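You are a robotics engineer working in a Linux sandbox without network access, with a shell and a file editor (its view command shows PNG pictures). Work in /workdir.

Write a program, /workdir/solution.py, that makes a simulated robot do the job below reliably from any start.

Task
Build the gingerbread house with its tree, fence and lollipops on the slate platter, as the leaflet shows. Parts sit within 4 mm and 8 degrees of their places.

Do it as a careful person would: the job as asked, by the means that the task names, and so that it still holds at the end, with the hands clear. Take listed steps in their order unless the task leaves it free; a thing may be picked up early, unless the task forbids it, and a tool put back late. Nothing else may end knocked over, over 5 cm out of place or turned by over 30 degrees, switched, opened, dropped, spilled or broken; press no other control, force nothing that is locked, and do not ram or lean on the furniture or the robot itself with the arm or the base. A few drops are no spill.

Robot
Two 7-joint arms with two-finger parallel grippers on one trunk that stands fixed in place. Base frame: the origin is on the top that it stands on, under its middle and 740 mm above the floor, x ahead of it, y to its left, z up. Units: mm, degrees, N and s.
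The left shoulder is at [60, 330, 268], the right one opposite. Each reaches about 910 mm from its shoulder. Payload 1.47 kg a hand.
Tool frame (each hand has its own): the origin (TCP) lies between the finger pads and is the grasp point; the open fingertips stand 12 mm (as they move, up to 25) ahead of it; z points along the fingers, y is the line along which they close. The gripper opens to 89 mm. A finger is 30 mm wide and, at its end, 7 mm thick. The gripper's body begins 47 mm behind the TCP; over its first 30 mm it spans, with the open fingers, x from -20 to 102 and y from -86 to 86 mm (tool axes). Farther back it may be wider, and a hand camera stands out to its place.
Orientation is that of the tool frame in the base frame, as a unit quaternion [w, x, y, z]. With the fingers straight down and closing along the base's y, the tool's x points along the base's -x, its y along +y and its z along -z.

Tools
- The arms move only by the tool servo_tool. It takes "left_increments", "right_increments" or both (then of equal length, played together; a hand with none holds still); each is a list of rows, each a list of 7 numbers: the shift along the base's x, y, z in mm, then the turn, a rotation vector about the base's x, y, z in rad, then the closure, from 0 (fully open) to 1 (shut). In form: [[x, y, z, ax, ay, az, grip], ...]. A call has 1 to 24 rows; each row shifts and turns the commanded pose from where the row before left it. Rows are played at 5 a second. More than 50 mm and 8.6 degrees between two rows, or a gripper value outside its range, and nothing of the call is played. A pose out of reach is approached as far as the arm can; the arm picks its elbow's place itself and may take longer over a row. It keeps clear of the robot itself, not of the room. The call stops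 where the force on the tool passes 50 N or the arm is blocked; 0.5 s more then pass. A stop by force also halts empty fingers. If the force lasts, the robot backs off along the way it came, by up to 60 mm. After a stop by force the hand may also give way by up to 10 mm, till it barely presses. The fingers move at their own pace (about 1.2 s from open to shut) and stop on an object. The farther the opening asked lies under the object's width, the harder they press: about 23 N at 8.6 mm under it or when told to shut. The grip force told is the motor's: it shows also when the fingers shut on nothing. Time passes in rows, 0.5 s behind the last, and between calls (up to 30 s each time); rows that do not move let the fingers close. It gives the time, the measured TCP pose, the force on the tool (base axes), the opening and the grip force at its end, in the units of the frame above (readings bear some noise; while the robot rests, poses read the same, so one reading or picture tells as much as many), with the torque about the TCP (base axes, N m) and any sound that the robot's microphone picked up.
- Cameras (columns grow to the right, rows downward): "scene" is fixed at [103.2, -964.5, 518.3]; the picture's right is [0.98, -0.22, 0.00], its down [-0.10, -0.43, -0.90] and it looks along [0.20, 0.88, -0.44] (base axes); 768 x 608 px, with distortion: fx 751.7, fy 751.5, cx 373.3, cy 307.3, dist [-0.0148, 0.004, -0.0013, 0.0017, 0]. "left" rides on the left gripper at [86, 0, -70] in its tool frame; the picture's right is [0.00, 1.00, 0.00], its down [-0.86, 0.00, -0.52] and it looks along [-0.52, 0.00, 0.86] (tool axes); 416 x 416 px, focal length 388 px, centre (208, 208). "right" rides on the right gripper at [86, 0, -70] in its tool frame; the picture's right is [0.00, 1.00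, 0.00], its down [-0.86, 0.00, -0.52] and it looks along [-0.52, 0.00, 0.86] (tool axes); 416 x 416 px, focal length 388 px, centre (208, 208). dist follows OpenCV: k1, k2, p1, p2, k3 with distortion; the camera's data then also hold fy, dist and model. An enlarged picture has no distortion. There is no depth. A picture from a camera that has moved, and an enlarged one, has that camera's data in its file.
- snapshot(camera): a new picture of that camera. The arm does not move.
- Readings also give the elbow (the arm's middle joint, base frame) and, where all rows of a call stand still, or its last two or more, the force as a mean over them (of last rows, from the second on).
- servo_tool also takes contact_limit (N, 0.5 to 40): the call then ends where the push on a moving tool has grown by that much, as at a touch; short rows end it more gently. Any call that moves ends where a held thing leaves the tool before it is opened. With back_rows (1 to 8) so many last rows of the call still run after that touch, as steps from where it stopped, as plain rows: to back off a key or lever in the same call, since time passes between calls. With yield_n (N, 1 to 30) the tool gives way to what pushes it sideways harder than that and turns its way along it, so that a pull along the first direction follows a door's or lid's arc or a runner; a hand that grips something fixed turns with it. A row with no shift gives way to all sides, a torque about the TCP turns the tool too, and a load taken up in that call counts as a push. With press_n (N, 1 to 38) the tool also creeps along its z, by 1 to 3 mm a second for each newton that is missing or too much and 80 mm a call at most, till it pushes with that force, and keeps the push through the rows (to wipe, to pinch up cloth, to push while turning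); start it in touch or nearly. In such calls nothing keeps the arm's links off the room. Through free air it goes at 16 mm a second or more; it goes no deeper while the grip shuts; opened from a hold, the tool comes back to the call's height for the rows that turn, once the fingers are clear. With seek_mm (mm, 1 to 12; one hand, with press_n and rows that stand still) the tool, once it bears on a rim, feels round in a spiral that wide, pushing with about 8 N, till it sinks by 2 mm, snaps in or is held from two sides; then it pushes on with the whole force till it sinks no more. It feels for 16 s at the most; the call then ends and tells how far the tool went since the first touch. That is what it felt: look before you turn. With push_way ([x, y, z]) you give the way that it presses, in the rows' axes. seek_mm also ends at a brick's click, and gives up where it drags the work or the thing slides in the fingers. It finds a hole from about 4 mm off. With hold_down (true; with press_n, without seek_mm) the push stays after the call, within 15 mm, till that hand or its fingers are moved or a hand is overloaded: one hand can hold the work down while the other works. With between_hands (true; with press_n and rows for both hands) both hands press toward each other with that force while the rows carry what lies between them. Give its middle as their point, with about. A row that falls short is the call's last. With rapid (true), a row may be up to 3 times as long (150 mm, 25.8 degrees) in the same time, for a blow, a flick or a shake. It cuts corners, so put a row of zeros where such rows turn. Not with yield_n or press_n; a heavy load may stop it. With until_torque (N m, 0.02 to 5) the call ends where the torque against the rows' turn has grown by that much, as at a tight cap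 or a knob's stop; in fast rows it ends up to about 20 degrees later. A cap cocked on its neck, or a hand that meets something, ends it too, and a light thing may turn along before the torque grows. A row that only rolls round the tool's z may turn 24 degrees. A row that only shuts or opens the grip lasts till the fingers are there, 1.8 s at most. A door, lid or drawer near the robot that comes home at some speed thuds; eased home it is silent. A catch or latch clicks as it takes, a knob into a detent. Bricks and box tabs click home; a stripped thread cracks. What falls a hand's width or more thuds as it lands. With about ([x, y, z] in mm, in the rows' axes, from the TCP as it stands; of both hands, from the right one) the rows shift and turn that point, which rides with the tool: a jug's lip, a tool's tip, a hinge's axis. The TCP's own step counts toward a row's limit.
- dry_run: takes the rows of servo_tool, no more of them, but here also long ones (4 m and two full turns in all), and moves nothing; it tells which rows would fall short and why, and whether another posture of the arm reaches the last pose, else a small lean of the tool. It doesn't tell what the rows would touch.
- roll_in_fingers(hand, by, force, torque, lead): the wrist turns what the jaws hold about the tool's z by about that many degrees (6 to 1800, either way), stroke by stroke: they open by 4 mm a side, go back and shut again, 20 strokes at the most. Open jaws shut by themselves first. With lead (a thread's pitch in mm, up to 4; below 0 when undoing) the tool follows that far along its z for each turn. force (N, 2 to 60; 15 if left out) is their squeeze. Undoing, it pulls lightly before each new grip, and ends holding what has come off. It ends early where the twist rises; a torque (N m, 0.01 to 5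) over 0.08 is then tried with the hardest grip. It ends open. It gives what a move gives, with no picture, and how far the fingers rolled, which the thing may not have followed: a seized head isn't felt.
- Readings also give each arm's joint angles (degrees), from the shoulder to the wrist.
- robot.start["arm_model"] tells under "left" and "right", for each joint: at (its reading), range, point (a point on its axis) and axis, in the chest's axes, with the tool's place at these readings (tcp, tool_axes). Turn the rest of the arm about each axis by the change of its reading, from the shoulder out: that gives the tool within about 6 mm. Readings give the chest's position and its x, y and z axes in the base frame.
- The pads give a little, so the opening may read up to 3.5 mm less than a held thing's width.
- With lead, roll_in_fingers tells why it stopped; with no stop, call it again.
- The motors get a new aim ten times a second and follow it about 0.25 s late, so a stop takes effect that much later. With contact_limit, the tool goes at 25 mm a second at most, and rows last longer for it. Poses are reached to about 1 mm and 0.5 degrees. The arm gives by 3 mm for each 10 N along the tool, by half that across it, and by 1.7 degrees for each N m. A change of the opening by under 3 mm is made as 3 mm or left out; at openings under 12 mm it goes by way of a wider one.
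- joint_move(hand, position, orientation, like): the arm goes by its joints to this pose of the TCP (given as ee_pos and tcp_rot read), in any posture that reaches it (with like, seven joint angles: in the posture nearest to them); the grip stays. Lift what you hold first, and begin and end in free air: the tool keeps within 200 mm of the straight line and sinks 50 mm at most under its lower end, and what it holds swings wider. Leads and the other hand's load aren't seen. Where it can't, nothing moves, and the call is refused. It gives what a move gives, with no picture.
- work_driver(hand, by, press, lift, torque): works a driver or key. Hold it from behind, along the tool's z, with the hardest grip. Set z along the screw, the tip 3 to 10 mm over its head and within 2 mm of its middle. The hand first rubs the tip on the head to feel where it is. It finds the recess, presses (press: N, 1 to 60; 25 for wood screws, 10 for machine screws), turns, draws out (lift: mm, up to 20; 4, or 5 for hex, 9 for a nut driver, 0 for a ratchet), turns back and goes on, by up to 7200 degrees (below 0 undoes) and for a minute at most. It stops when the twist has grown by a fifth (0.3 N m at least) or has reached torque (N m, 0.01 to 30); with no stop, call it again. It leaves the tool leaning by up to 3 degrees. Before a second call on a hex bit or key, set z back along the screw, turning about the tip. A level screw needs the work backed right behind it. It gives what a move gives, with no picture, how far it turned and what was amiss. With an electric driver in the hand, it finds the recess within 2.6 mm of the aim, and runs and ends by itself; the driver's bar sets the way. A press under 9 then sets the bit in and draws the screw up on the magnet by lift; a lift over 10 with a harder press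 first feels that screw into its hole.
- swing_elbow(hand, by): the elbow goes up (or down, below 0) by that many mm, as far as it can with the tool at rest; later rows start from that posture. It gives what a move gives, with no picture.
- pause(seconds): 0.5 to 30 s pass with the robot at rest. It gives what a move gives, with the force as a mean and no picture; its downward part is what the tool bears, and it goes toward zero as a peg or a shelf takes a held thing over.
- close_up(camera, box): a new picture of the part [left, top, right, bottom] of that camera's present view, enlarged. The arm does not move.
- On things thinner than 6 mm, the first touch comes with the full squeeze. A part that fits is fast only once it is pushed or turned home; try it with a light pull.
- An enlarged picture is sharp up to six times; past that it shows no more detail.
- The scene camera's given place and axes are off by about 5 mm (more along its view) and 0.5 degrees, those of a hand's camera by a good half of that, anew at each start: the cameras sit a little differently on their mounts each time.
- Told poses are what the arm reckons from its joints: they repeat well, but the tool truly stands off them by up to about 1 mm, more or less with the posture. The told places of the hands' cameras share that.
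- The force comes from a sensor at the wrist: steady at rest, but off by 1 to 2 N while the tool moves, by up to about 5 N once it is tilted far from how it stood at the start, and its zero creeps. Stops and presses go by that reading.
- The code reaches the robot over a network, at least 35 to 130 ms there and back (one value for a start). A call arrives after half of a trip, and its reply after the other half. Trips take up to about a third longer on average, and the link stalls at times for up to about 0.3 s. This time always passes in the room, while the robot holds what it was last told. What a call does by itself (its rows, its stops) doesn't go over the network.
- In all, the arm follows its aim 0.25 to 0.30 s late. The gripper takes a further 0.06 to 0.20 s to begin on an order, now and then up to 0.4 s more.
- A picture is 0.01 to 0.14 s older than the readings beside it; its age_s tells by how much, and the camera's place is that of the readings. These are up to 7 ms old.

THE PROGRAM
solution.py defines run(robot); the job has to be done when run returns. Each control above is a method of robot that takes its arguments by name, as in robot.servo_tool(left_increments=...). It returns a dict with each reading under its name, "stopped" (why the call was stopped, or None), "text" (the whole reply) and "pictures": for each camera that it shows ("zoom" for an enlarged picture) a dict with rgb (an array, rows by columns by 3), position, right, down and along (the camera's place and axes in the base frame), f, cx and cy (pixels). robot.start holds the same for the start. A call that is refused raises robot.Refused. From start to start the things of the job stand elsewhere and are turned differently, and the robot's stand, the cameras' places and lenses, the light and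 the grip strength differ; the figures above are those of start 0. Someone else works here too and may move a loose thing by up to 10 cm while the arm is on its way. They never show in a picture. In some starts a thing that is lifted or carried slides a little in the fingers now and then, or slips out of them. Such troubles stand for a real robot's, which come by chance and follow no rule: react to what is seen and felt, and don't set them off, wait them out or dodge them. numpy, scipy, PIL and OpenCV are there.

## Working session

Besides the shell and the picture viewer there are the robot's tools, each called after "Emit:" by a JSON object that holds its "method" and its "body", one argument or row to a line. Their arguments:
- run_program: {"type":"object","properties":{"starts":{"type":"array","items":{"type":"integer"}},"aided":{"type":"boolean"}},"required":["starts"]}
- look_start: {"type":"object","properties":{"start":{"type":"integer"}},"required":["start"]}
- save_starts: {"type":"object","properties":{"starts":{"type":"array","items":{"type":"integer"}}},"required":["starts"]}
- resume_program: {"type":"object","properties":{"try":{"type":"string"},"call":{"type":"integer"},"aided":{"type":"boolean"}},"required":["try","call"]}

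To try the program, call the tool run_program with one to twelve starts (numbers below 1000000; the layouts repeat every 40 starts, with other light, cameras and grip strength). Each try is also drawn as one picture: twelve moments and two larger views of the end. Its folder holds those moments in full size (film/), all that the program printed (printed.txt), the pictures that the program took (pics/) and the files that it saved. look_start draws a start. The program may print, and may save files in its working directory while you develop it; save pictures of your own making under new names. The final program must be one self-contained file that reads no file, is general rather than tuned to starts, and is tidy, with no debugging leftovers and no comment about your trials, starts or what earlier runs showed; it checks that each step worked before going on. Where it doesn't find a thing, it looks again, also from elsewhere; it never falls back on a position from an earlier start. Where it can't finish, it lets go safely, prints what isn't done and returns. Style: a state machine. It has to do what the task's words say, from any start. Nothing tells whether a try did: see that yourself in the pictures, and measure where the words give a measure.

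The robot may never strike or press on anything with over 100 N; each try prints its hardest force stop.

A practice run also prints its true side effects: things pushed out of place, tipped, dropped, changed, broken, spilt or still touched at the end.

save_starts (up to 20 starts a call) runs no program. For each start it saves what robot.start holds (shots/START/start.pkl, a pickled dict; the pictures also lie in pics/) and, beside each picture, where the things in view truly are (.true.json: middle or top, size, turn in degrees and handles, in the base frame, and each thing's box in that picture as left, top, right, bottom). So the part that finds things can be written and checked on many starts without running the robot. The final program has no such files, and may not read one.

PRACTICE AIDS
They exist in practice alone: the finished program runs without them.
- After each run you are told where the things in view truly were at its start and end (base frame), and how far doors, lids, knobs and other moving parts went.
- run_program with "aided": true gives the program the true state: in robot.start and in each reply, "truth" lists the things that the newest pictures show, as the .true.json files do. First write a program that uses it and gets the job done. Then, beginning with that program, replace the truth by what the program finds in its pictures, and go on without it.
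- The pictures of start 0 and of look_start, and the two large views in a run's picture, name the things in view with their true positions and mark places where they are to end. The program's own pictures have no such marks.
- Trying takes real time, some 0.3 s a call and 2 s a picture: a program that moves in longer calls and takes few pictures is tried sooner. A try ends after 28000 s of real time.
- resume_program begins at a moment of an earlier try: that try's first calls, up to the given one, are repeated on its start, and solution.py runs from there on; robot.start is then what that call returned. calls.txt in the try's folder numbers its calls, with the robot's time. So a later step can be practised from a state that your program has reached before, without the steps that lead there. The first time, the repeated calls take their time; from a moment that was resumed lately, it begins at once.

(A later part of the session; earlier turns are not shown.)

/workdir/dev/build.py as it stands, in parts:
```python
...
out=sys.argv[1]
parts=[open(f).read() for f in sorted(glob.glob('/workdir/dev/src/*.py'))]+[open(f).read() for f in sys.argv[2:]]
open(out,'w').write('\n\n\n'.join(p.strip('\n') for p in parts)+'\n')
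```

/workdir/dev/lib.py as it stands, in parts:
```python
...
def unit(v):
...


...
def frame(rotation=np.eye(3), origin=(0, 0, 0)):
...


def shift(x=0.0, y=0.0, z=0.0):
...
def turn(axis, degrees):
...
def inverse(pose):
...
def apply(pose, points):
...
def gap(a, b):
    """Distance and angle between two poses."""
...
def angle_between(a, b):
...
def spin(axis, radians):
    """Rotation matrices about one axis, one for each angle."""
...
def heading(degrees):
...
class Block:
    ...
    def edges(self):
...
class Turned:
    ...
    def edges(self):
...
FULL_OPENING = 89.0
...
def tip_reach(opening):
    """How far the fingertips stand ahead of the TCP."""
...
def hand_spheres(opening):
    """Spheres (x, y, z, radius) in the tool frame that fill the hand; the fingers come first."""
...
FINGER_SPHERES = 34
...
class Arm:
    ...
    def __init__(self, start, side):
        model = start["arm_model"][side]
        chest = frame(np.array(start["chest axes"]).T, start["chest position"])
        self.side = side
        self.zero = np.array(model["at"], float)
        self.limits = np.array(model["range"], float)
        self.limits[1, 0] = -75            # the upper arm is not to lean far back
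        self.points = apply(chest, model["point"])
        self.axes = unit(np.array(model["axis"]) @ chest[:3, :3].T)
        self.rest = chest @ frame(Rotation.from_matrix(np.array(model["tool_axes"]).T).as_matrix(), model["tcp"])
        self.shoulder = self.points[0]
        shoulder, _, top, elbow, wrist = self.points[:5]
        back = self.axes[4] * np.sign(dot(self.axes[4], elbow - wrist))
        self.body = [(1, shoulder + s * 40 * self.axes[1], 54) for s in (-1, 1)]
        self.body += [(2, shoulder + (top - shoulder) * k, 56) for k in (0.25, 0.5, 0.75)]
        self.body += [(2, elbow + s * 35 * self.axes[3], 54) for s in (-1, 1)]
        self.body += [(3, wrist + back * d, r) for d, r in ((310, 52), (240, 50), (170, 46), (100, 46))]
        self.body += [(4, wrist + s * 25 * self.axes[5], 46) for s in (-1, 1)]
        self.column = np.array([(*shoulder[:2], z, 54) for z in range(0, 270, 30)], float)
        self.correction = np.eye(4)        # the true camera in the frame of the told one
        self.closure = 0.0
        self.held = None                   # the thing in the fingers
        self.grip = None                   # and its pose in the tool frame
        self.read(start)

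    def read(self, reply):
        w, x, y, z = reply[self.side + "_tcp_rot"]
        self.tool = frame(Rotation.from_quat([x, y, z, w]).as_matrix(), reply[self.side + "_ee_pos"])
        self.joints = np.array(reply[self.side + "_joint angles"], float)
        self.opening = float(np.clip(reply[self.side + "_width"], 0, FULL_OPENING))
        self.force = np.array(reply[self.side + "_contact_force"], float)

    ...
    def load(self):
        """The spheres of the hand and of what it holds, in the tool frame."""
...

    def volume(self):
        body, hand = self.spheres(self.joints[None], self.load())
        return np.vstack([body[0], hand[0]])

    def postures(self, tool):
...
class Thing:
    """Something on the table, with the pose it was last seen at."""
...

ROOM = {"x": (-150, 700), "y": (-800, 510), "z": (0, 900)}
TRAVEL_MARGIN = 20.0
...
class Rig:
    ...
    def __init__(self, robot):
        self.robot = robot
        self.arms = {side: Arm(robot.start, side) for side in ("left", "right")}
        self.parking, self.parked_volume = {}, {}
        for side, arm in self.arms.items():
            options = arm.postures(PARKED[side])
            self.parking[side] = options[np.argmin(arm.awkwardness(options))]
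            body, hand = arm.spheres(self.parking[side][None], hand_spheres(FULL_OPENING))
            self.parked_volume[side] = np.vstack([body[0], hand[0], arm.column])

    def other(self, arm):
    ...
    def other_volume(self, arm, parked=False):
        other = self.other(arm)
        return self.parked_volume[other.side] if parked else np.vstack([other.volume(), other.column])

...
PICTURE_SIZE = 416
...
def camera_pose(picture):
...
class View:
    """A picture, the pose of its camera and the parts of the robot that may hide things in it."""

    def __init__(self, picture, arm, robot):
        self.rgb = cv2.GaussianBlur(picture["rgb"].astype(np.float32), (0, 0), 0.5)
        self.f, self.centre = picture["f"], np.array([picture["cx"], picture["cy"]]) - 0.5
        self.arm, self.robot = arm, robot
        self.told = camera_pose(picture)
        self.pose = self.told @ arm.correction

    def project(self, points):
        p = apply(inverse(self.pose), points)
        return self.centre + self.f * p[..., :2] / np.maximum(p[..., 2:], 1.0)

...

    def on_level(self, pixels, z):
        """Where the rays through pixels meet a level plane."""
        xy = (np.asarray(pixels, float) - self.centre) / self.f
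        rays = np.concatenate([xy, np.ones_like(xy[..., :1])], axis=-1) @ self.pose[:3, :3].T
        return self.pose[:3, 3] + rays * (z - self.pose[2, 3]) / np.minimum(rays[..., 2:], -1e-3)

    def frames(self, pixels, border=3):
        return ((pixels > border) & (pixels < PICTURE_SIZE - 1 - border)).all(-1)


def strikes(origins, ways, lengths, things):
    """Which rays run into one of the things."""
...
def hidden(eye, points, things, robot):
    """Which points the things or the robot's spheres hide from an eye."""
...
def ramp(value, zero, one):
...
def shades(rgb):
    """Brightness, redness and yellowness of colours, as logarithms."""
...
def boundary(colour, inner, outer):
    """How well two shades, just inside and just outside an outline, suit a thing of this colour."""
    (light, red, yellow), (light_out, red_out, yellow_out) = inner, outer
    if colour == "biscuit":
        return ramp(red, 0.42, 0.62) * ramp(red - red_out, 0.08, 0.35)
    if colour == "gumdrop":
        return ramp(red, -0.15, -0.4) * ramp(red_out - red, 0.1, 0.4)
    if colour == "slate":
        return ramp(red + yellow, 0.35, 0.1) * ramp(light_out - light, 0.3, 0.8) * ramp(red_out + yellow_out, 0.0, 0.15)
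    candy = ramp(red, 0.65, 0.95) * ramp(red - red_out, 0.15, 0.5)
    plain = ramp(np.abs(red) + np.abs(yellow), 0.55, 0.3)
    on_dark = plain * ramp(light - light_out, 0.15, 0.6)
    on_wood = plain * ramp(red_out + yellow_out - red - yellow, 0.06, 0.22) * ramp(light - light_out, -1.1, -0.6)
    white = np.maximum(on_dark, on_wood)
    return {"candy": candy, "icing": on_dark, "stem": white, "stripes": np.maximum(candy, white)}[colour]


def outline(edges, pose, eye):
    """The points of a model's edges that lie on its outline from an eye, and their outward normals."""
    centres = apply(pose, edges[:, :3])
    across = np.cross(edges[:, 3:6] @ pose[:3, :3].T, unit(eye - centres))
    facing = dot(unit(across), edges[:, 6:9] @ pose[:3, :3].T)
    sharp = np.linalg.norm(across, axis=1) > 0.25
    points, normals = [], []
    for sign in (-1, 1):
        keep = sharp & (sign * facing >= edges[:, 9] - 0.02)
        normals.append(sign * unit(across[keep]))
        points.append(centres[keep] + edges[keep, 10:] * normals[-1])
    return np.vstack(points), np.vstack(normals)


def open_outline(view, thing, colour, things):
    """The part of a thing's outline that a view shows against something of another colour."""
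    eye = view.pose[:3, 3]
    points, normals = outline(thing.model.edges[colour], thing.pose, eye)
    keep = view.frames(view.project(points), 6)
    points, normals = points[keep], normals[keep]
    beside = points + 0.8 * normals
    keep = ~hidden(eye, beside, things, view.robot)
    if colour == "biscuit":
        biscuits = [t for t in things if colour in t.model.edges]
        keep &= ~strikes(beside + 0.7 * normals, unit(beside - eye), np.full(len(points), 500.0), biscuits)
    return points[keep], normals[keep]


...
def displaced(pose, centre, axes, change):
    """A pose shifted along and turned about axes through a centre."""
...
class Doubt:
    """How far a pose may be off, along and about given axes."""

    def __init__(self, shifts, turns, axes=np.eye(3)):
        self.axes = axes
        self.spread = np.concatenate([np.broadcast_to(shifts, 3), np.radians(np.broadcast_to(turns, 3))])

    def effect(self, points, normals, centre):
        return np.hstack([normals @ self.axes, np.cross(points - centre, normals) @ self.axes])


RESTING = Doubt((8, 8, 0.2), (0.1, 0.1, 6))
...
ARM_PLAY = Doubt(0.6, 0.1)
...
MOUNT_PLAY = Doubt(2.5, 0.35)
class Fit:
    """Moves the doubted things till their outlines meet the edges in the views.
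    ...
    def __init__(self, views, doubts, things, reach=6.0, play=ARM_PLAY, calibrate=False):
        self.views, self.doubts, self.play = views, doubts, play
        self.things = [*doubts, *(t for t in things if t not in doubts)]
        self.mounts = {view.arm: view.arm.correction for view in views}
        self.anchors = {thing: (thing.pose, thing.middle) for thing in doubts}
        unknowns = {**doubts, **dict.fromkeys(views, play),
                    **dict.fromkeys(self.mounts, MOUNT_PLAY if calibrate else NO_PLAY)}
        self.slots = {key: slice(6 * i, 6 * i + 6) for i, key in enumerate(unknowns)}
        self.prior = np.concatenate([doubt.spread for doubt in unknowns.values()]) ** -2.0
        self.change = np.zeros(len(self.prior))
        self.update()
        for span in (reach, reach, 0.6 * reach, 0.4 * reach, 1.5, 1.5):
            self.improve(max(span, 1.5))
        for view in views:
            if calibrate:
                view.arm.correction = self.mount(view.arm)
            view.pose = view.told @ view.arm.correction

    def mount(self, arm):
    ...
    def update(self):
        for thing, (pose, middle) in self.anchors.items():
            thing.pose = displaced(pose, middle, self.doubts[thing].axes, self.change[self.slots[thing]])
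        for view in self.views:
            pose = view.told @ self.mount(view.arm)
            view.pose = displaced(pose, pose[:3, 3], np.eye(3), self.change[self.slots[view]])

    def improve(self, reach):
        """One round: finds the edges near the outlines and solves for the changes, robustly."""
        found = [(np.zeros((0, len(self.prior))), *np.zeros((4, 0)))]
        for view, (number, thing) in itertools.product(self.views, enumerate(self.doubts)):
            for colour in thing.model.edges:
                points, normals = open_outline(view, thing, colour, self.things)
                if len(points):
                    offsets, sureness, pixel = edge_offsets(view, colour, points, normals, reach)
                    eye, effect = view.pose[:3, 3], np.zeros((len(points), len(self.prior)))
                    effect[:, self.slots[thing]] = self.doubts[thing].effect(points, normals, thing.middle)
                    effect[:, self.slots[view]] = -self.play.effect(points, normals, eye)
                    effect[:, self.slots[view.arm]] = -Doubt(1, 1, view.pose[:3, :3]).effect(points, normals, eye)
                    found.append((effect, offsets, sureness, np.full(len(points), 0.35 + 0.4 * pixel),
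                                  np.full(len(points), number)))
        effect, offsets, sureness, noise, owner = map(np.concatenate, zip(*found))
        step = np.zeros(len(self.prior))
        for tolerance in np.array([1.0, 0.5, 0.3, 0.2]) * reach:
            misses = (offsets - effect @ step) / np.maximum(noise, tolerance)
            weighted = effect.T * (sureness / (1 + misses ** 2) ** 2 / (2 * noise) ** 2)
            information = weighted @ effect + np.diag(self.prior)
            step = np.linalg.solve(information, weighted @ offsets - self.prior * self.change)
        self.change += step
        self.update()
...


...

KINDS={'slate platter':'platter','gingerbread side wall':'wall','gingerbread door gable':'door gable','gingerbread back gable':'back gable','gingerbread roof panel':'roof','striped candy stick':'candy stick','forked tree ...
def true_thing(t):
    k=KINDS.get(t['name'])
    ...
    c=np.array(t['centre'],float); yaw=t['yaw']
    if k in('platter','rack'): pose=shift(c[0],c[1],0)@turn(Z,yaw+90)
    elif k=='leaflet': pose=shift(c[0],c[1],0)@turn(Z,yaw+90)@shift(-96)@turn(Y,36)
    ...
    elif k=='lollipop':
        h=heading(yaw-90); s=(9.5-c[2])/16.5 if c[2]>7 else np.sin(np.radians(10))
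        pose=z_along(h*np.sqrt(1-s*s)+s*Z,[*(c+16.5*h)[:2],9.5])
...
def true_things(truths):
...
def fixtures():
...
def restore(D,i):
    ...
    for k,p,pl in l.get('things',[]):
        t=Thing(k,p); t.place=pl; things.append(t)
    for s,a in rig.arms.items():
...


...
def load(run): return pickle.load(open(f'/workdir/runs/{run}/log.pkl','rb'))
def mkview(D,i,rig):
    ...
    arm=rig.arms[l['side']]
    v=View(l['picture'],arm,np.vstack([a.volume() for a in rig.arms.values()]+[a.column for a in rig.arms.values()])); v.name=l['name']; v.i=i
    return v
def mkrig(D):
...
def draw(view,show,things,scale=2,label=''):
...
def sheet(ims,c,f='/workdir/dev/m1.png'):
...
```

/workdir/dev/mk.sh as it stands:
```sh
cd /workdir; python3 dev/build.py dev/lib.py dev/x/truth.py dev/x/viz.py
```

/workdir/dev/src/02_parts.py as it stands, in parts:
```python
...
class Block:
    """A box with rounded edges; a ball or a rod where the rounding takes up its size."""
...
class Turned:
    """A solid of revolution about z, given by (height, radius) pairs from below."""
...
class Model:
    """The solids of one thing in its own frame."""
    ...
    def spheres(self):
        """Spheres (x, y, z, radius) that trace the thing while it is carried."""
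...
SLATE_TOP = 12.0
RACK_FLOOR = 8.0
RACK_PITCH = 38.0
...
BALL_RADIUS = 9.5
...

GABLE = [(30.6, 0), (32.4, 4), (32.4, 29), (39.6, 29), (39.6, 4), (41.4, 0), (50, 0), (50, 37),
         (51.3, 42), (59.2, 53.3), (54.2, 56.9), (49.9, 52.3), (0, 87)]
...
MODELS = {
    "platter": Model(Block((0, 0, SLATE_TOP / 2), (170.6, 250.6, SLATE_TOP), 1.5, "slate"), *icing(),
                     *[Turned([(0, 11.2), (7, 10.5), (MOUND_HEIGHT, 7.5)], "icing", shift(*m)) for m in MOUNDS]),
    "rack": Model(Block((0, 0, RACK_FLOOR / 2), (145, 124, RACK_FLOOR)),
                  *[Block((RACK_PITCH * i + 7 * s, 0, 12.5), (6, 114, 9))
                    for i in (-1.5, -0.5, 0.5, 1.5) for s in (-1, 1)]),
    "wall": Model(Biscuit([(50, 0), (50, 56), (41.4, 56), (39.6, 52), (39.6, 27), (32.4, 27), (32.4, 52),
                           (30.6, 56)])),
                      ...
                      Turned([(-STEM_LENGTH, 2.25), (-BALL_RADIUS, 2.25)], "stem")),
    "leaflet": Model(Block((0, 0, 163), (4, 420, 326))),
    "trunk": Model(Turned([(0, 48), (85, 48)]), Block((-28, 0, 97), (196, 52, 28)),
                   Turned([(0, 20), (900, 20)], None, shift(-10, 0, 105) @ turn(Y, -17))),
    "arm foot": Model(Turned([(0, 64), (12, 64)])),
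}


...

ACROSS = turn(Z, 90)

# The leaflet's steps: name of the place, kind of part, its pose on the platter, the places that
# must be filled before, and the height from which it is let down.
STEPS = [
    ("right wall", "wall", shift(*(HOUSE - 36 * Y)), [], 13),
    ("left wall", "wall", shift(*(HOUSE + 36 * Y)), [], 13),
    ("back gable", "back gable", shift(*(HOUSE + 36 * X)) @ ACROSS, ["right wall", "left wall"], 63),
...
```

View /workdir/dev/m1.png

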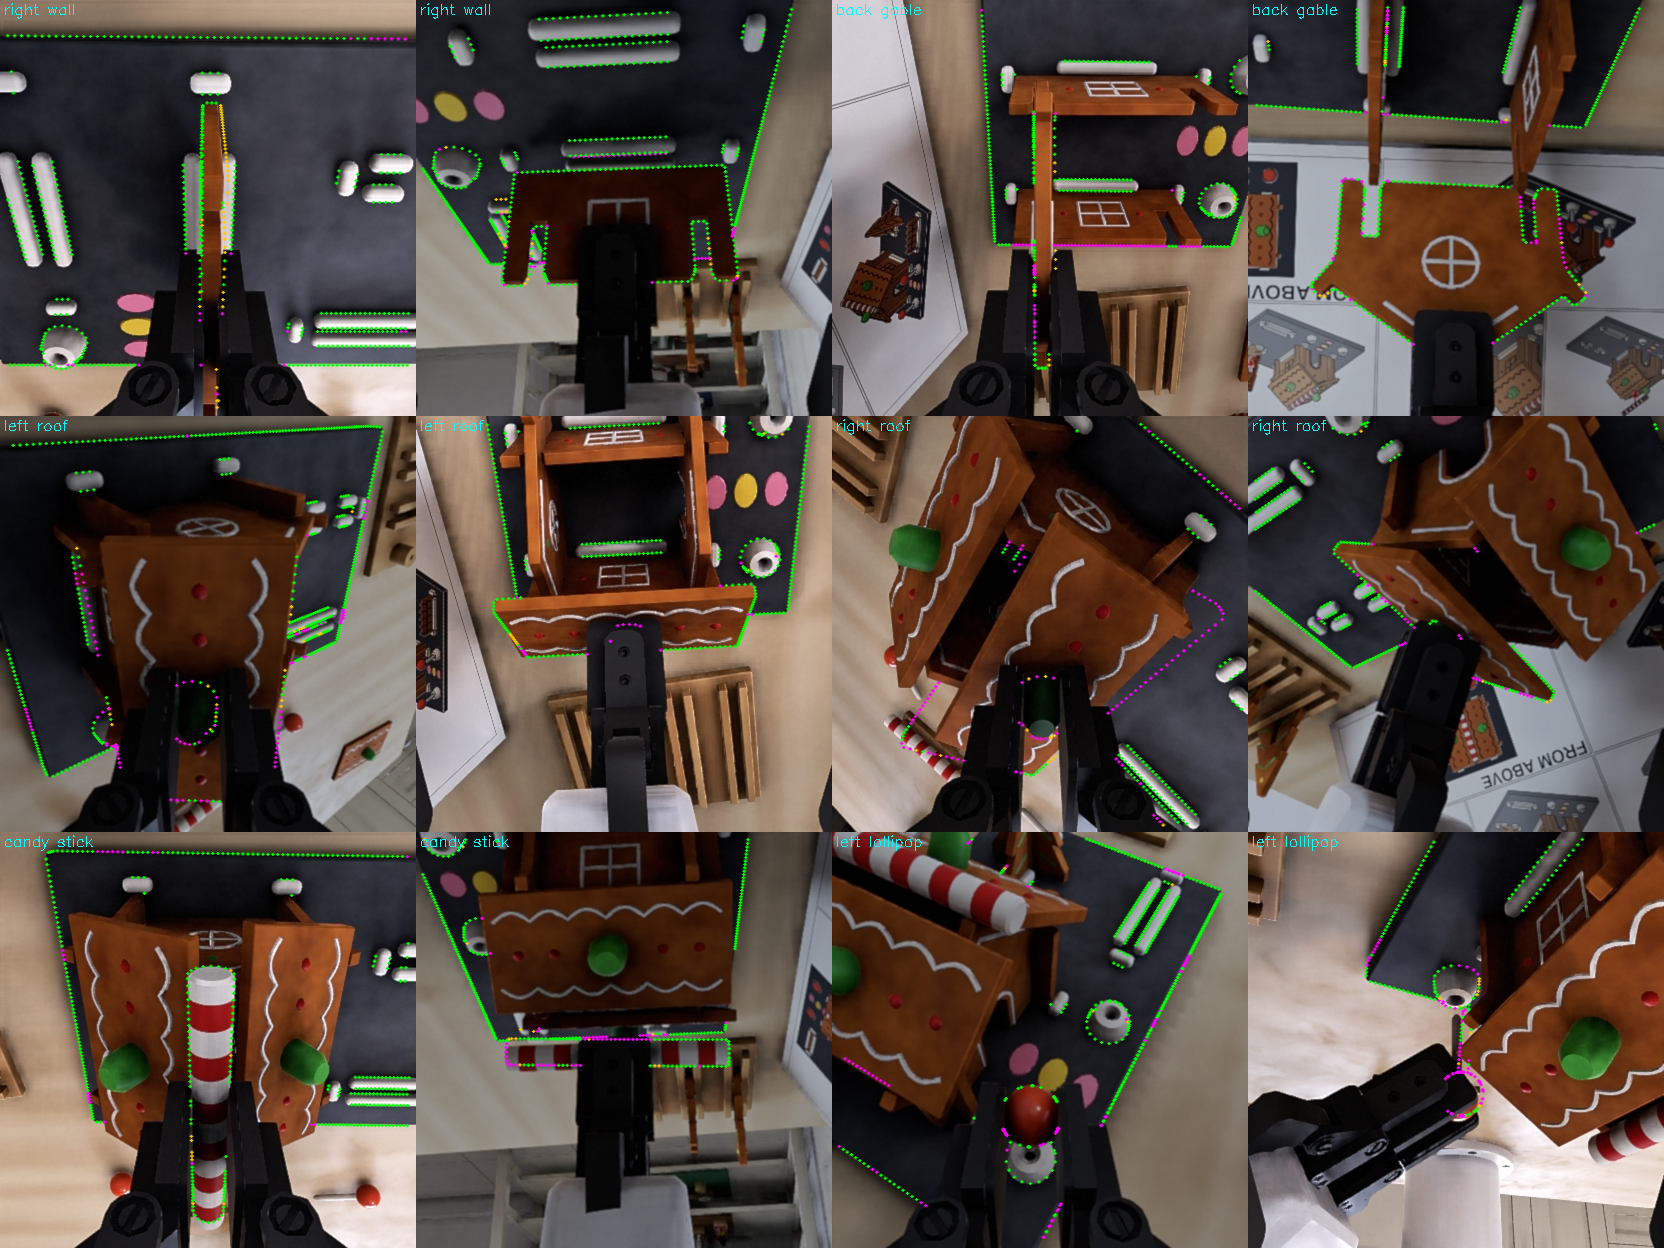

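```bash
cd /workdir/dev; grep roof ../runs/010_start10/printed.txt; cat > t3.py <<'EOF'
from lib import *
ims=[]
D=load('010_start10'); rig=mkrig(D); L=D['log']
for i,l in enumerate(L):
    if l['name'] in('hover own right roof','approach right roof'):
        _,things,_=restore(D,i); v=mkview(D,i,rig)
        im=cv2.resize(np.clip(v.rgb*1.4,0,255).astype(np.uint8)[:,:,::-1],None,fx=2,fy=2)
        for t in things:
            if t.kind=='roof' and t.place is None:
                for c,e in t.model.edges.items():
                    for q in v.project(apply(t.pose,e[:,:3])): cv2.circle(im,tuple((q*2).astype(int)),1,(255,255,0),-1)
        ims.append(im); print(l['held'], l['openings'])
sheet(ims,2)
EOF
python3 t3.py
```

```text
left roof l w14.8 slide [0. 0. 0.] tilt 35 w14.4 depth 0.3 F [0. 1. 1.] stopped in r at [17.  77.2 89. ] yaw 0.0 tilt 35 
right roof r w14.0 slide [0. 0. 0.] tilt 35 w12.5 depth -0.3 F [ 1.  0. -0.] stopped in r at [19.2  9.1 87. ] yaw 175.0 tilt 35 
{'left': (None, array([[ 1.  ,  0.  , -0.  , -0.27],
       [ 0.  , -0.  ,  1.  , -0.62],
       [ 0.  , -1.  , -0.  , 29.6 ],
       [ 0.  ,  0.  ,  0.  ,  1.  ]])), 'right': (None, array([[-1.  ,  0.  ,  0.  ,  0.05],
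       [ 0.  ,  1.  ,  0.  , -0.2 ],
       [-0.  ,  0.  , -1.  , 89.1 ],
       [ 0.  ,  0.  ,  0.  ,  1.  ]]))} {'left': 88.8, 'right': 88.8}
{'left': (None, array([[ 1.  ,  0.  , -0.  , -0.27],
       [ 0.  , -0.  ,  1.  , -0.62],
       [ 0.  , -1.  , -0.  , 29.6 ],
       [ 0.  ,  0.  ,  0.  ,  1.  ]])), 'right': (9, array([[-0.85, -0.2 ,  0.49,  1.25],
       [-0.5 ,  0.  , -0.86, -0.02],
       [ 0.18, -0.98, -0.1 , 31.82],
       [ 0.  ,  0.  ,  0.  ,  1.  ]]))} {'left': 88.8, 'right': 12.5}
```

View /workdir/dev/m1.png

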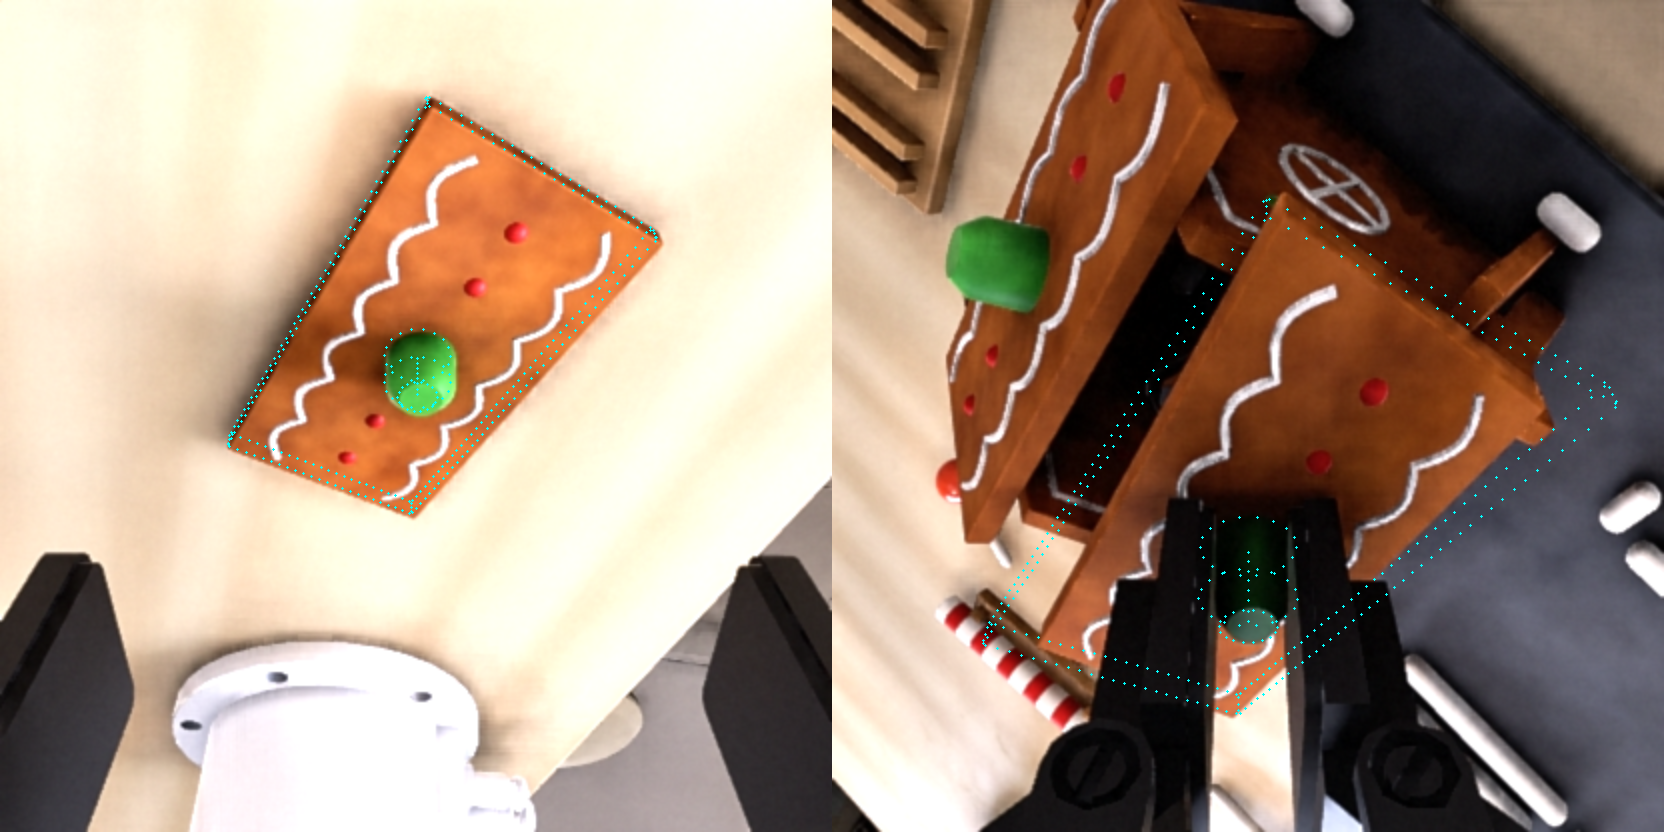

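```bash
cd /workdir/dev; tail -n2 ../runs/011_start*/printed.txt | cut -c1-400; cat > t3.py <<'EOF'
from lib import *
ims=[]
for run in ['011_start3','011_start5','011_start6']:
  D=load(run); rig=mkrig(D); L=D['log']
  at=[l for l in L if l['name']=='at'][0]
  for i,l in enumerate(L):
    if l['name']=='tilt':
        _,things,_=restore(D,i); v=mkview(D,i,rig)
        im=np.clip(v.rgb*1.2,0,255).astype(np.uint8)[:,:,::-1].copy()
        t=min([t for t in things if t.kind=='roof'],key=lambda t:gap(t.pose,at['tools']['left'])[0]); t.pose=l['tools']['left']@inverse(at['tools']['left'])@t.pose
        for c,e in t.model.edges.items():
            for q in v.project(apply(t.pose,e[:,:3])): cv2.circle(im,tuple((q).astype(int)),0,(255,255,0),-1)
        ims.append(im); print(run,l['openings'])
sheet(ims,3)
EOF
python3 t3.py
```

```text
==> ../runs/011_start0/printed.txt <==
shut 15.0 23.1 [0.2, 0.1, 0.6] | mode 0

==> ../runs/011_start3/printed.txt <==
shut 14.0 27.8 [0.0, 0.4, 0.0] | up 13.7 27.7 [0.1, 0.4, -0.5] | tilt 13.7 28.5 [-0.1, 0.3, -0.8] | later 13.7 27.9 [-0.1, 0.3, -0.7] | mode 1

==> ../runs/011_start5/printed.txt <==
19 18.5 0.0 [0.4, 0.0, 0.1] | 15 16.0 3.2 [0.3, 0.2, 0.1] | up 16.0 3.0 [0.4, 0.0, -0.2] | tilt 16.0 2.5 [0.6, 0.2, -0.4] | later 16.0 2.5 [0.5, 0.1, -0.4] | mode 2

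==> ../runs/011_start6/printed.txt <==
                   ~~^^^
TypeError: 'NoneType' object is not subscriptable
011_start3 {'left': 13.7, 'right': 88.8}
011_start5 {'left': 16.0, 'right': 88.8}Traceback (most recent call last):
  File "/workdir/dev/t3.py", line 4, in <module>
    D=load(run); rig=mkrig(D); L=D['log']
  File "/workdir/dev/lib.py", line 1119, in load
    def load(run): return pickle.load(open(f'/workdir/runs/{run}/log.pkl','rb'))
                                      ~~~~^^^^^^^^^^^^^^^^^^^^^^^^^^^^^^^^^^^^^
FileNotFoundError: [Errno 2] No such file or directory: '/workdir/runs/011_start6/log.pkl'
```

View /workdir/dev/m1.png

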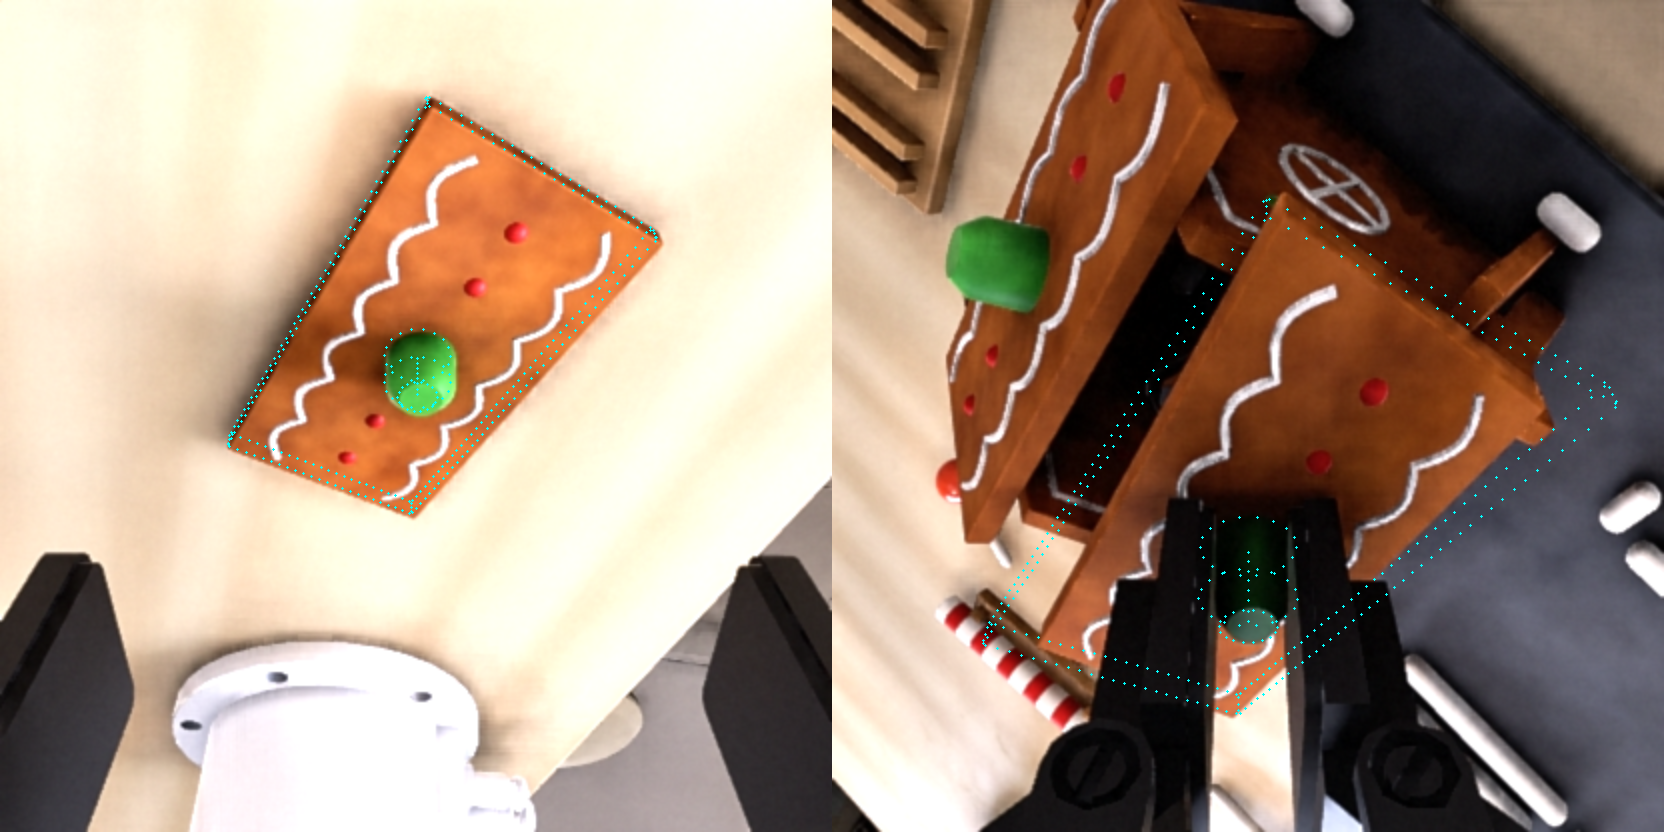

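```bash
cd /workdir/dev; sed -i "s/,'011_start6'//; s/sheet(ims,3)/sheet(ims,2)/" t3.py; python3 t3.py
```

```text
011_start3 {'left': 13.7, 'right': 88.8}
011_start5 {'left': 16.0, 'right': 88.8}
```

View /workdir/dev/m1.png

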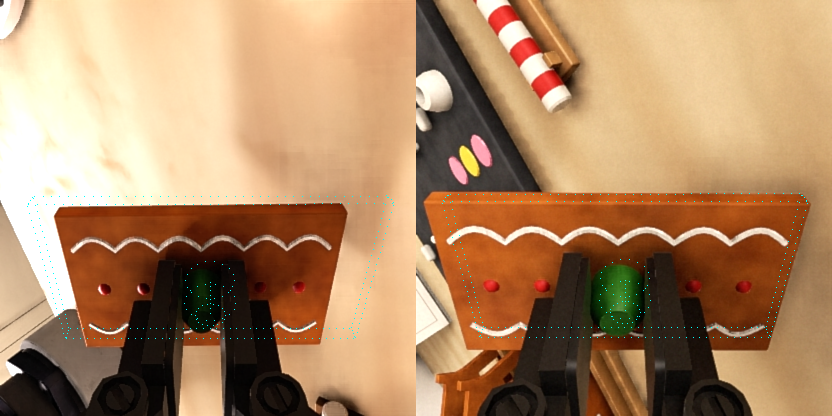

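```bash
cd /workdir; python3 - <<'EOF'
import re
p='/workdir/dev/src/'
s=open(p+'02_parts.py').read()
a=s.index('    "rack": Model('); b=s.index('    "wall": Model(')
s=s[:a]+'''    "wall rack": rack(4),
    "garden rack": rack(3, Block((-57, 0, 15.5), (20, 72, 15))),
    "stick rest": Model(Block((0, 0, 3), (80, 26, 6)), *[Block((x, 0, 6), (10, 26, 12)) for x in (-33, 33)]),
'''+s[b:]
s=s.replace('''GABLE = [''','''def rack(channels, *others):
    rails = [Block((RACK_PITCH * (1.5 - i) + 7 * s, 0, 12.5), (6, 114, 9)) for i in range(channels) for s in (-1, 1)]
    return Model(Block((0, 0, RACK_FLOOR / 2), (145, 124, RACK_FLOOR)), *rails, *others)


GABLE = [''',1)
s=s.replace('Model(Block((0, 0, 163), (4, 420, 326))),','Model(Block((0, 0, 163), (2, 420, 326), 0.0, "paper")),')
s=s.replace('''    "arm foot": Model(Turned([(0, 64), (12, 64)])),
''','''    "arm foot": Model(Turned([(0, 64), (12, 64)])),
    "finger": Model(Block((0, 3.6, -23), (31, 8, 47)), Block((0, 9, -36), (20, 10, 48))),
''')
s=s.replace('''ACROSS = turn(Z, 90)
''','''ACROSS = turn(Z, 90)

# How the kit is packed: the biscuits of each rack, channel by channel.
PACKING = {"wall rack": ["back gable", "door gable", "wall", "wall"],
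           "garden rack": ["pointed tree", "forked tree", "fence"]}
CHANNELS = [shift(RACK_PITCH * (1.5 - i), 0, RACK_FLOOR) @ ACROSS for i in range(4)]
''')
open(p+'02_parts.py','w').write(s)

s=open(p+'04_scene.py').read()
s=s.replace('''ROOM = {''','''def fingers(tool, opening):
    return [Thing("finger", tool @ turn(Z, a) @ shift(0, opening / 2, tip_reach(opening))) for a in (0, 180)]


ROOM = {''')
open(p+'04_scene.py','w').write(s)

s=open(p+'06_view.py').read()
a=s.index('    def __init__(self, picture'); b=s.index('    def project(')
s=s[:a]+'''    def __init__(self, picture, arm, arms):
        self.rgb = cv2.GaussianBlur(picture["rgb"].astype(np.float32), (0, 0), 0.5)
        self.f, self.centre = picture["f"], np.array([picture["cx"], picture["cy"]]) - 0.5
        self.arm = arm
        self.robot = np.vstack([a.volume(hand_spheres(a.opening)[FINGER_SPHERES:]) for a in arms])
        self.fingers = [finger for a in arms for finger in fingers(a.tool, a.opening)]
        self.told = camera_pose(picture)
        self.pose = self.told @ arm.correction

'''+s[b:]
a=s.index('    def on_level('); b=s.index('    def frames(')
s=s[:a]+s[b:]
open(p+'06_view.py','w').write(s)

s=open(p+'03_arm.py').read()
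s=s.replace('''    def volume(self):
        body, hand = self.spheres(self.joints[None], self.load())
        return np.vstack([body[0], hand[0]])
''','''    def volume(self, load, posture=None):
        """The spheres of the whole arm, with the given ones of the tool frame."""
        body, hand = self.spheres((self.joints if posture is None else posture)[None], load)
        return np.vstack([self.column, body[0], hand[0]])
''')
s=s.replace('''        self.force = np.array(''','''        self.squeeze = reply[self.side + "_finger_force"]
        self.force = np.array(''')
open(p+'03_arm.py','w').write(s)

s=open(p+'05_rig.py').read()
s=s.replace('''            body, hand = arm.spheres(self.parking[side][None], hand_spheres(FULL_OPENING))
            self.parked_volume[side] = np.vstack([body[0], hand[0], arm.column])
''','''            self.parked_volume[side] = arm.volume(hand_spheres(FULL_OPENING), self.parking[side])
''').replace("else np.vstack([other.volume(), other.column])","else other.volume(other.load())")
open(p+'05_rig.py','w').write(s)

s=open(p+'07_fit.py').read()
s=s.replace("hidden(eye, beside, things, view.robot)","hidden(eye, beside, things + view.fingers, view.robot)")
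s=s.replace('''    def __init__(self, shifts, turns, axes=np.eye(3)):
        self.axes = axes
''','''    def __init__(self, shifts, turns, axes=np.eye(3), centre=None):
        self.axes, self.centre = axes, centre
''').replace("How far a pose may be off, along and about given axes.","How far a pose may be off, along and about axes through a centre (by default its origin).")
s=s.replace("self.anchors = {thing: (thing.pose, thing.middle) for thing in doubts}","""self.anchors = {thing: (thing.pose, thing.pose[:3, 3] if doubt.centre is None else doubt.centre)
                        for thing, doubt in doubts.items()}""")
s=s.replace("""(pose, middle) in self.anchors.items():
            thing.pose = displaced(pose, middle,""","""(pose, centre) in self.anchors.items():
            thing.pose = displaced(pose, centre,""")
s=s.replace("effect(points, normals, thing.middle)","effect(points, normals, self.anchors[thing][1])")
a=s.index("    on_wood = plain"); b=s.index("def outline(")
s=s[:a]+'''    cooler = plain * ramp(red_out + yellow_out - red - yellow, 0.06, 0.22)
    on_wood = cooler * ramp(light - light_out, -1.1, -0.6)
    shaded = 0.5 * plain * ramp(light_out - light, 0.15, 0.4) * ramp(light_out - light, 2.0, 1.4)
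    white = np.max([on_dark, on_wood, shaded], axis=0)
    return {"candy": candy, "icing": on_dark, "paper": on_wood, "stem": white,
            "stripes": np.maximum(candy, white)}[colour]


'''+s[b:]
open(p+'07_fit.py','w').write(s)

s=open('/workdir/dev/x/viz.py').read()
s=s.replace("View(l['picture'],arm,np.vstack([a.volume() for a in rig.arms.values()]+[a.column for a in rig.arms.values()]))","View(l['picture'],arm,rig.arms.values())")
open('/workdir/dev/x/viz.py','w').write(s)
s=open('/workdir/dev/x/truth.py').read()
s=s.replace("'wall biscuit holder':'rack','garden biscuit holder':'rack'","'wall biscuit holder':'wall rack','garden biscuit holder':'garden rack'").replace("('platter','rack')","('platter','wall rack','garden rack')")
s=s.replace("s=(9.5-c[2])/16.5 if","s=np.clip((9.5-c[2])/16.5,-.99,.99) if").replace("t=Thing(k,p); t.place","t=Thing('wall rack' if k=='rack' else k,p); t.place")
open('/workdir/dev/x/truth.py','w').write(s)
EOF
cat > dev/src/08_find.py <<'EOF'
# ----------------------------------------------------------------------------- finding things

TABLE = ((-20, -720), (680, 420))
FLAT = turn(X, 90)
LEAFLET_LEAN = 36.0
GOOD_MATCH = 0.5


class Pattern:
    """Things that belong together, in one stance, to be sought at any spot and heading.

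    members: (kind, pose) pairs; mark: a point, over the pattern's origin, of the colour to look for;
    facing: the side from which the outlines are taken; width: how coarsely they are probed.
    """

    def __init__(self, members, colour, mark, facing=Z, width=3.0, circle=360, doubt=RESTING):
        self.members, self.colour, self.mark, self.width, self.doubt = members, colour, mark, width, doubt
        probes = {}
        for kind, pose in members:
            for shade, edges in MODELS[kind].edges.items():
                points, normals = outline(edges, pose, 1e5 * facing)
                depth = 2.2 if shade == "stem" else width
                probes.setdefault(shade, []).append(np.stack([points - depth * normals, points + width * normals], 1))
        self.probes = {shade: np.vstack(pairs)[np.linspace(0, sum(map(len, pairs)) - 1, 48).astype(int)] - mark * (X + Y)
                       for shade, pairs in probes.items() if shade != "icing"}
        radius = max(np.linalg.norm(pairs[..., :2], axis=-1).max() for pairs in self.probes.values())
        self.headings = np.linspace(0, circle, int(np.radians(circle) * radius / (1.6 * width)), endpoint=False)

    def poses(self, spot, degrees):
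        base = shift(*spot) @ turn(Z, degrees) @ shift(*-self.mark[:2])
        return [base @ pose for _, pose in self.members]


def shades_at(view, points):
    """The shades that a view shows at points, and which of the points it frames."""
    pixels = view.project(points)
    column, row = np.moveaxis(np.clip(pixels + 0.5, 0, PICTURE_SIZE - 1).astype(int), -1, 0)
    return view.shades[:, row, column], view.frames(pixels)


def marked_spots(views, pattern, region, known):
    """The spots of a grid that show the pattern's colour where no known thing accounts for it."""
    grid = np.mgrid[tuple(slice(low, high, pattern.width) for low, high in zip(*region))].reshape(2, -1).T
    points = np.column_stack([grid, np.full(len(grid), pattern.mark[2])])
    votes, chances = np.zeros((2, len(grid)))
    for view in views:
        shade, framed = shades_at(view, points)
        shown = framed & (boundary(pattern.colour, shade, view.table) > 0.3)
        marks, eye = np.flatnonzero(shown), view.pose[:3, 3]
        alike = [thing for thing in known if pattern.colour in thing.model.edges or thing.kind == "leaflet"]
        taken = strikes(np.tile(eye, (len(marks), 1)), unit(points[marks] - eye), np.full(len(marks), 2e3), alike)
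        votes[marks[~taken]] += 1
        chances += framed
    return grid[(votes > 0) & (votes >= chances / 3)]


def guesses(views, pattern, region, known, count):
    """The likeliest distinct (score, poses) of a pattern."""
    spots = marked_spots(views, pattern, region, known)
    spot, turning = np.divmod(np.arange(len(spots) * len(pattern.headings)), len(pattern.headings))
    turns = spin(Z, np.radians(pattern.headings))
    for stride, kept in ((12, 20000), (5, 2500), (1, 2500)):
        scores = np.zeros(len(spot))
        for colour, pairs in pattern.probes.items():
            turned = np.einsum("hij,pkj->hpki", turns, pairs[::stride]).astype(np.float32)
            total, framed = np.zeros((2, len(spot)))
            for view in views:
                rows = np.flatnonzero(view.frames(view.project(np.insert(spots, 2, 0, axis=1)), -60)[spot])
                for part in np.array_split(rows, len(rows) // 20000 + 1):
                    shade, seen = shades_at(view, turned[turning[part]] + np.insert(spots[spot[part]], 2, 0, axis=1)[:, None, None])
                    inner, outer, seen = shade[..., 0], shade[..., 1], seen.all(-1)
                    total[part] += (seen * (boundary(colour, inner, outer) + boundary(colour, inner, view.table))).mean(1)
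                    framed[part] += seen.mean(1)
            scores += total / (2 * framed + 0.5) / len(pattern.probes)
        best = np.argsort(-scores)[:kept]
        spot, turning, scores = spot[best], turning[best], scores[best]
    found = []
    while len(spot) and len(found) < count:
        found.append((scores[0], pattern.poses(spots[spot[0]], pattern.headings[turning[0]])))
        apart = np.linalg.norm(spots[spot] - spots[spot[0]], axis=1) > 4 * pattern.width
        apart |= np.cos(np.radians(pattern.headings[turning] - pattern.headings[turning[0]])) < 0.95
        spot, turning, scores = spot[apart], turning[apart], scores[apart]
    return found


def find(views, patterns, known, region=TABLE, tries=4):
    """The things of the pattern that fits the views best, or None."""
    options = [(score, pattern, poses) for pattern in patterns
               for score, poses in guesses(views, pattern, region, known, tries)]
    best = (GOOD_MATCH, None)
    for score, pattern, poses in sorted(options, key=lambda option: -option[0])[:tries]:
        things = [Thing(kind, pose) for (kind, _), pose in zip(pattern.members, poses)]
        near = [view for view in views if view.frames(view.project(poses[0][:3, 3]), -120)]
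        fit = Fit(near, dict.fromkeys(things, pattern.doubt), known, 1.7 * pattern.width, MOUNT_PLAY if not views[0].arm.calibrated else ARM_PLAY)
        match = np.mean([fit.match[thing] for thing in things])
        if DEBUG: print("   ", things[0].kind, "%.2f" % score, things[0].pose[:3, 3].round(), "%.2f" % match, fit.seen[things[0]])
        if match > best[0]:
            best = match, things
    return best[1]


def platter_pattern():
    return Pattern([("platter", np.eye(4))], "slate", np.array([35.0, -35.0, SLATE_TOP]), width=8.0)


def leaflet_pattern():
    return Pattern([("leaflet", turn(Y, LEAFLET_LEAN))], "paper", np.array([7.0, 0.0, 10.0]), width=8.0)


def rack_pattern(kinds, channels):
    return Pattern(list(zip(kinds, channels)), "biscuit", channels[0][:3, 3] + (0, 0, 20), X)


def lying_pattern(kind, support=0.0):
    """A part as it lies on a level support of this height."""
    if kind == "roof":
        return Pattern([(kind, shift(z=support + 3) @ FLAT)], "gumdrop", (support + 14) * Z, circle=180)
    if kind == "candy stick":
        return Pattern([(kind, shift(z=support + 6) @ turn(Y, 90))], "candy", (support + 9) * Z, circle=180)
    if kind == "lollipop":
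        return Pattern([(kind, shift(z=support + BALL_RADIUS) @ turn(Y, 80))], "candy", (support + BALL_RADIUS) * Z,
                       width=2.5, doubt=Doubt((8, 8, 0.5), (4, 4, 10)))
    return Pattern([(kind, shift(z=support + 3) @ FLAT)], "biscuit", np.array([15.0, -12.0, support + 6]))


DEBUG = False
EOF
python3 - <<'EOF'
p='/workdir/dev/src/'
s=open(p+'06_view.py').read()
s=s.replace('''        self.arm = arm
''','''        self.shades = np.array(shades(self.rgb))
        self.table = np.median(self.shades[:, ::4, ::4], axis=(1, 2))
        self.arm = arm
''')
open(p+'06_view.py','w').write(s)
s=open(p+'03_arm.py').read()
s=s.replace("        self.closure = 0.0\n","        self.calibrated = False\n        self.closure = 0.0\n")
open(p+'03_arm.py','w').write(s)
s=open(p+'07_fit.py').read()
s=s.replace("                view.arm.correction = self.mount(view.arm)\n","                view.arm.correction, view.arm.calibrated = self.mount(view.arm), True\n")
open(p+'07_fit.py','w').write(s)
EOF
sh dev/mk.sh; cd dev; cat > t4.py <<'EOF'
import lib
from lib import *
lib.DEBUG=len(sys.argv)==2
runs=sys.argv[1:] or [f.split('/')[-2] for f in sorted(glob.glob('../runs/008_*/log.pkl'))]
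for run in runs:
    D=load(run); rig=mkrig(D); L=D['log']
    idx=[i for i,l in enumerate(L) if l['name'] in('survey','platter')]
    T=true_things([L[i]['truth'] for i in idx])
    V=[mkview(D,i,rig) for i in idx]; S=[v for v in V if v.name=='survey']
    known=fixtures(); out=[]
    def add(name,pats):
        t0=time.time(); r=find(V if known[3:] else S,pats,known)
        if r is None: out.append(name+' NONE'); return
        known.extend(r); e=[]
        for t in r:
            c=[x for x in T if x.kind==t.kind]
            if not c: e.append((99,99)); continue
            x=min(c,key=lambda x:gap(x.pose,t.pose)[0])
            ax=2 if t.kind in('lollipop','candy stick') else 0; an=angle_between(x.pose[:3,ax],t.pose[:3,ax])
            e.append((gap(x.pose,t.pose)[0],an if t.kind in('lollipop','platter','leaflet') else min(an,180-an)))
        out.append('%s %.1f/%.0f(%.0fs)'%(name,*np.max(e,0),time.time()-t0))
    add('P',[platter_pattern()])
    Fit(V,{known[-1]:RESTING},known,8,calibrate=True)
    add('L',[leaflet_pattern()])
    for r,k in PACKING.items(): add(r[0],[rack_pattern(k,CHANNELS)])
    for k in('roof','roof','candy stick','lollipop','lollipop'): add(k[0],[lying_pattern(k,6 if k[0]=='c' else 0)])
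    print(run[4:],*out)
    if lib.DEBUG: sheet([draw(v,[t for t in known if t.model.edges],known,1) for v in S],3)
EOF
python3 t4.py 008_start1
```

```text
    platter 0.76 [ 397. -118.   -0.] 0.97 1873
    platter 0.72 [ 399. -119.   -0.] 0.43 1828
    platter 0.53 [439. -79.   0.] 0.25 1828
    platter 0.53 [439. -79.  -0.] 0.27 1852
    leaflet 0.60 [544. -89.   0.] 0.92 968
    leaflet 0.49 [ 542. -159.    0.] 0.76 1014
    leaflet 0.46 [671. -88.  -0.] 0.15 461
    leaflet 0.40 [ 539. -233.    0.] 0.66 994
    back gable 0.44 [370.  97.   8.] 0.39 441
    back gable 0.41 [479. 127.   8.] 0.56 169
    back gable 0.39 [365. 114.   8.] 0.32 428
    back gable 0.38 [406. 106.   8.] 0.38 374
    pointed tree 0.44 [409. 124.   8.] 0.30 108
    pointed tree 0.43 [ 191. -283.    8.] 0.24 212
    pointed tree 0.43 [366. 117.   8.] 0.42 128
    pointed tree 0.43 [376. 106.   8.] 0.21 104
    roof 0.83 [117.   3.   3.] 0.96 394
    roof 0.82 [ 179. -320.    3.] 0.98 437
    roof 0.59 [116.   3.   3.] 0.31 414
    roof 0.59 [116.   3.   3.] 0.30 347
    roof 0.83 [117.   3.   3.] 0.96 394
    roof 0.59 [116.   3.   3.] 0.31 414
    roof 0.59 [116.   3.   3.] 0.30 347
    roof 0.57 [116.   3.   3.] 0.24 347
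    candy stick 0.65 [ 238. -166.   12.] 0.77 404
    candy stick 0.59 [ 240. -182.   12.] 0.65 378
    candy stick 0.57 [ 237. -153.   12.] 0.72 408
    candy stick 0.53 [ 242. -198.   12.] 0.57 339
    lollipop 0.59 [ 266. -326.   10.] 0.91 383
    lollipop 0.49 [ 389. -429.   10.] 0.88 291
    lollipop 0.41 [472. 172.   9.] 0.34 35
    lollipop 0.40 [ 266. -326.   10.] 0.56 373
    lollipop 0.49 [ 389. -429.   10.] 0.88 291
    lollipop 0.41 [472. 172.   9.] 0.34 35
    lollipop 0.39 [491. 120.   9.] 0.00 9
    lollipop 0.33 [ 389. -429.   10.] 0.52 292
start1 P 2.0/0(2s) L 3.8/0(3s) w 6.5/6(4s) g NONE r 0.5/1(1s) r 0.9/0(1s) c 6.0/0(1s) l 0.1/2(3s) l 0.1/8(3s)
```

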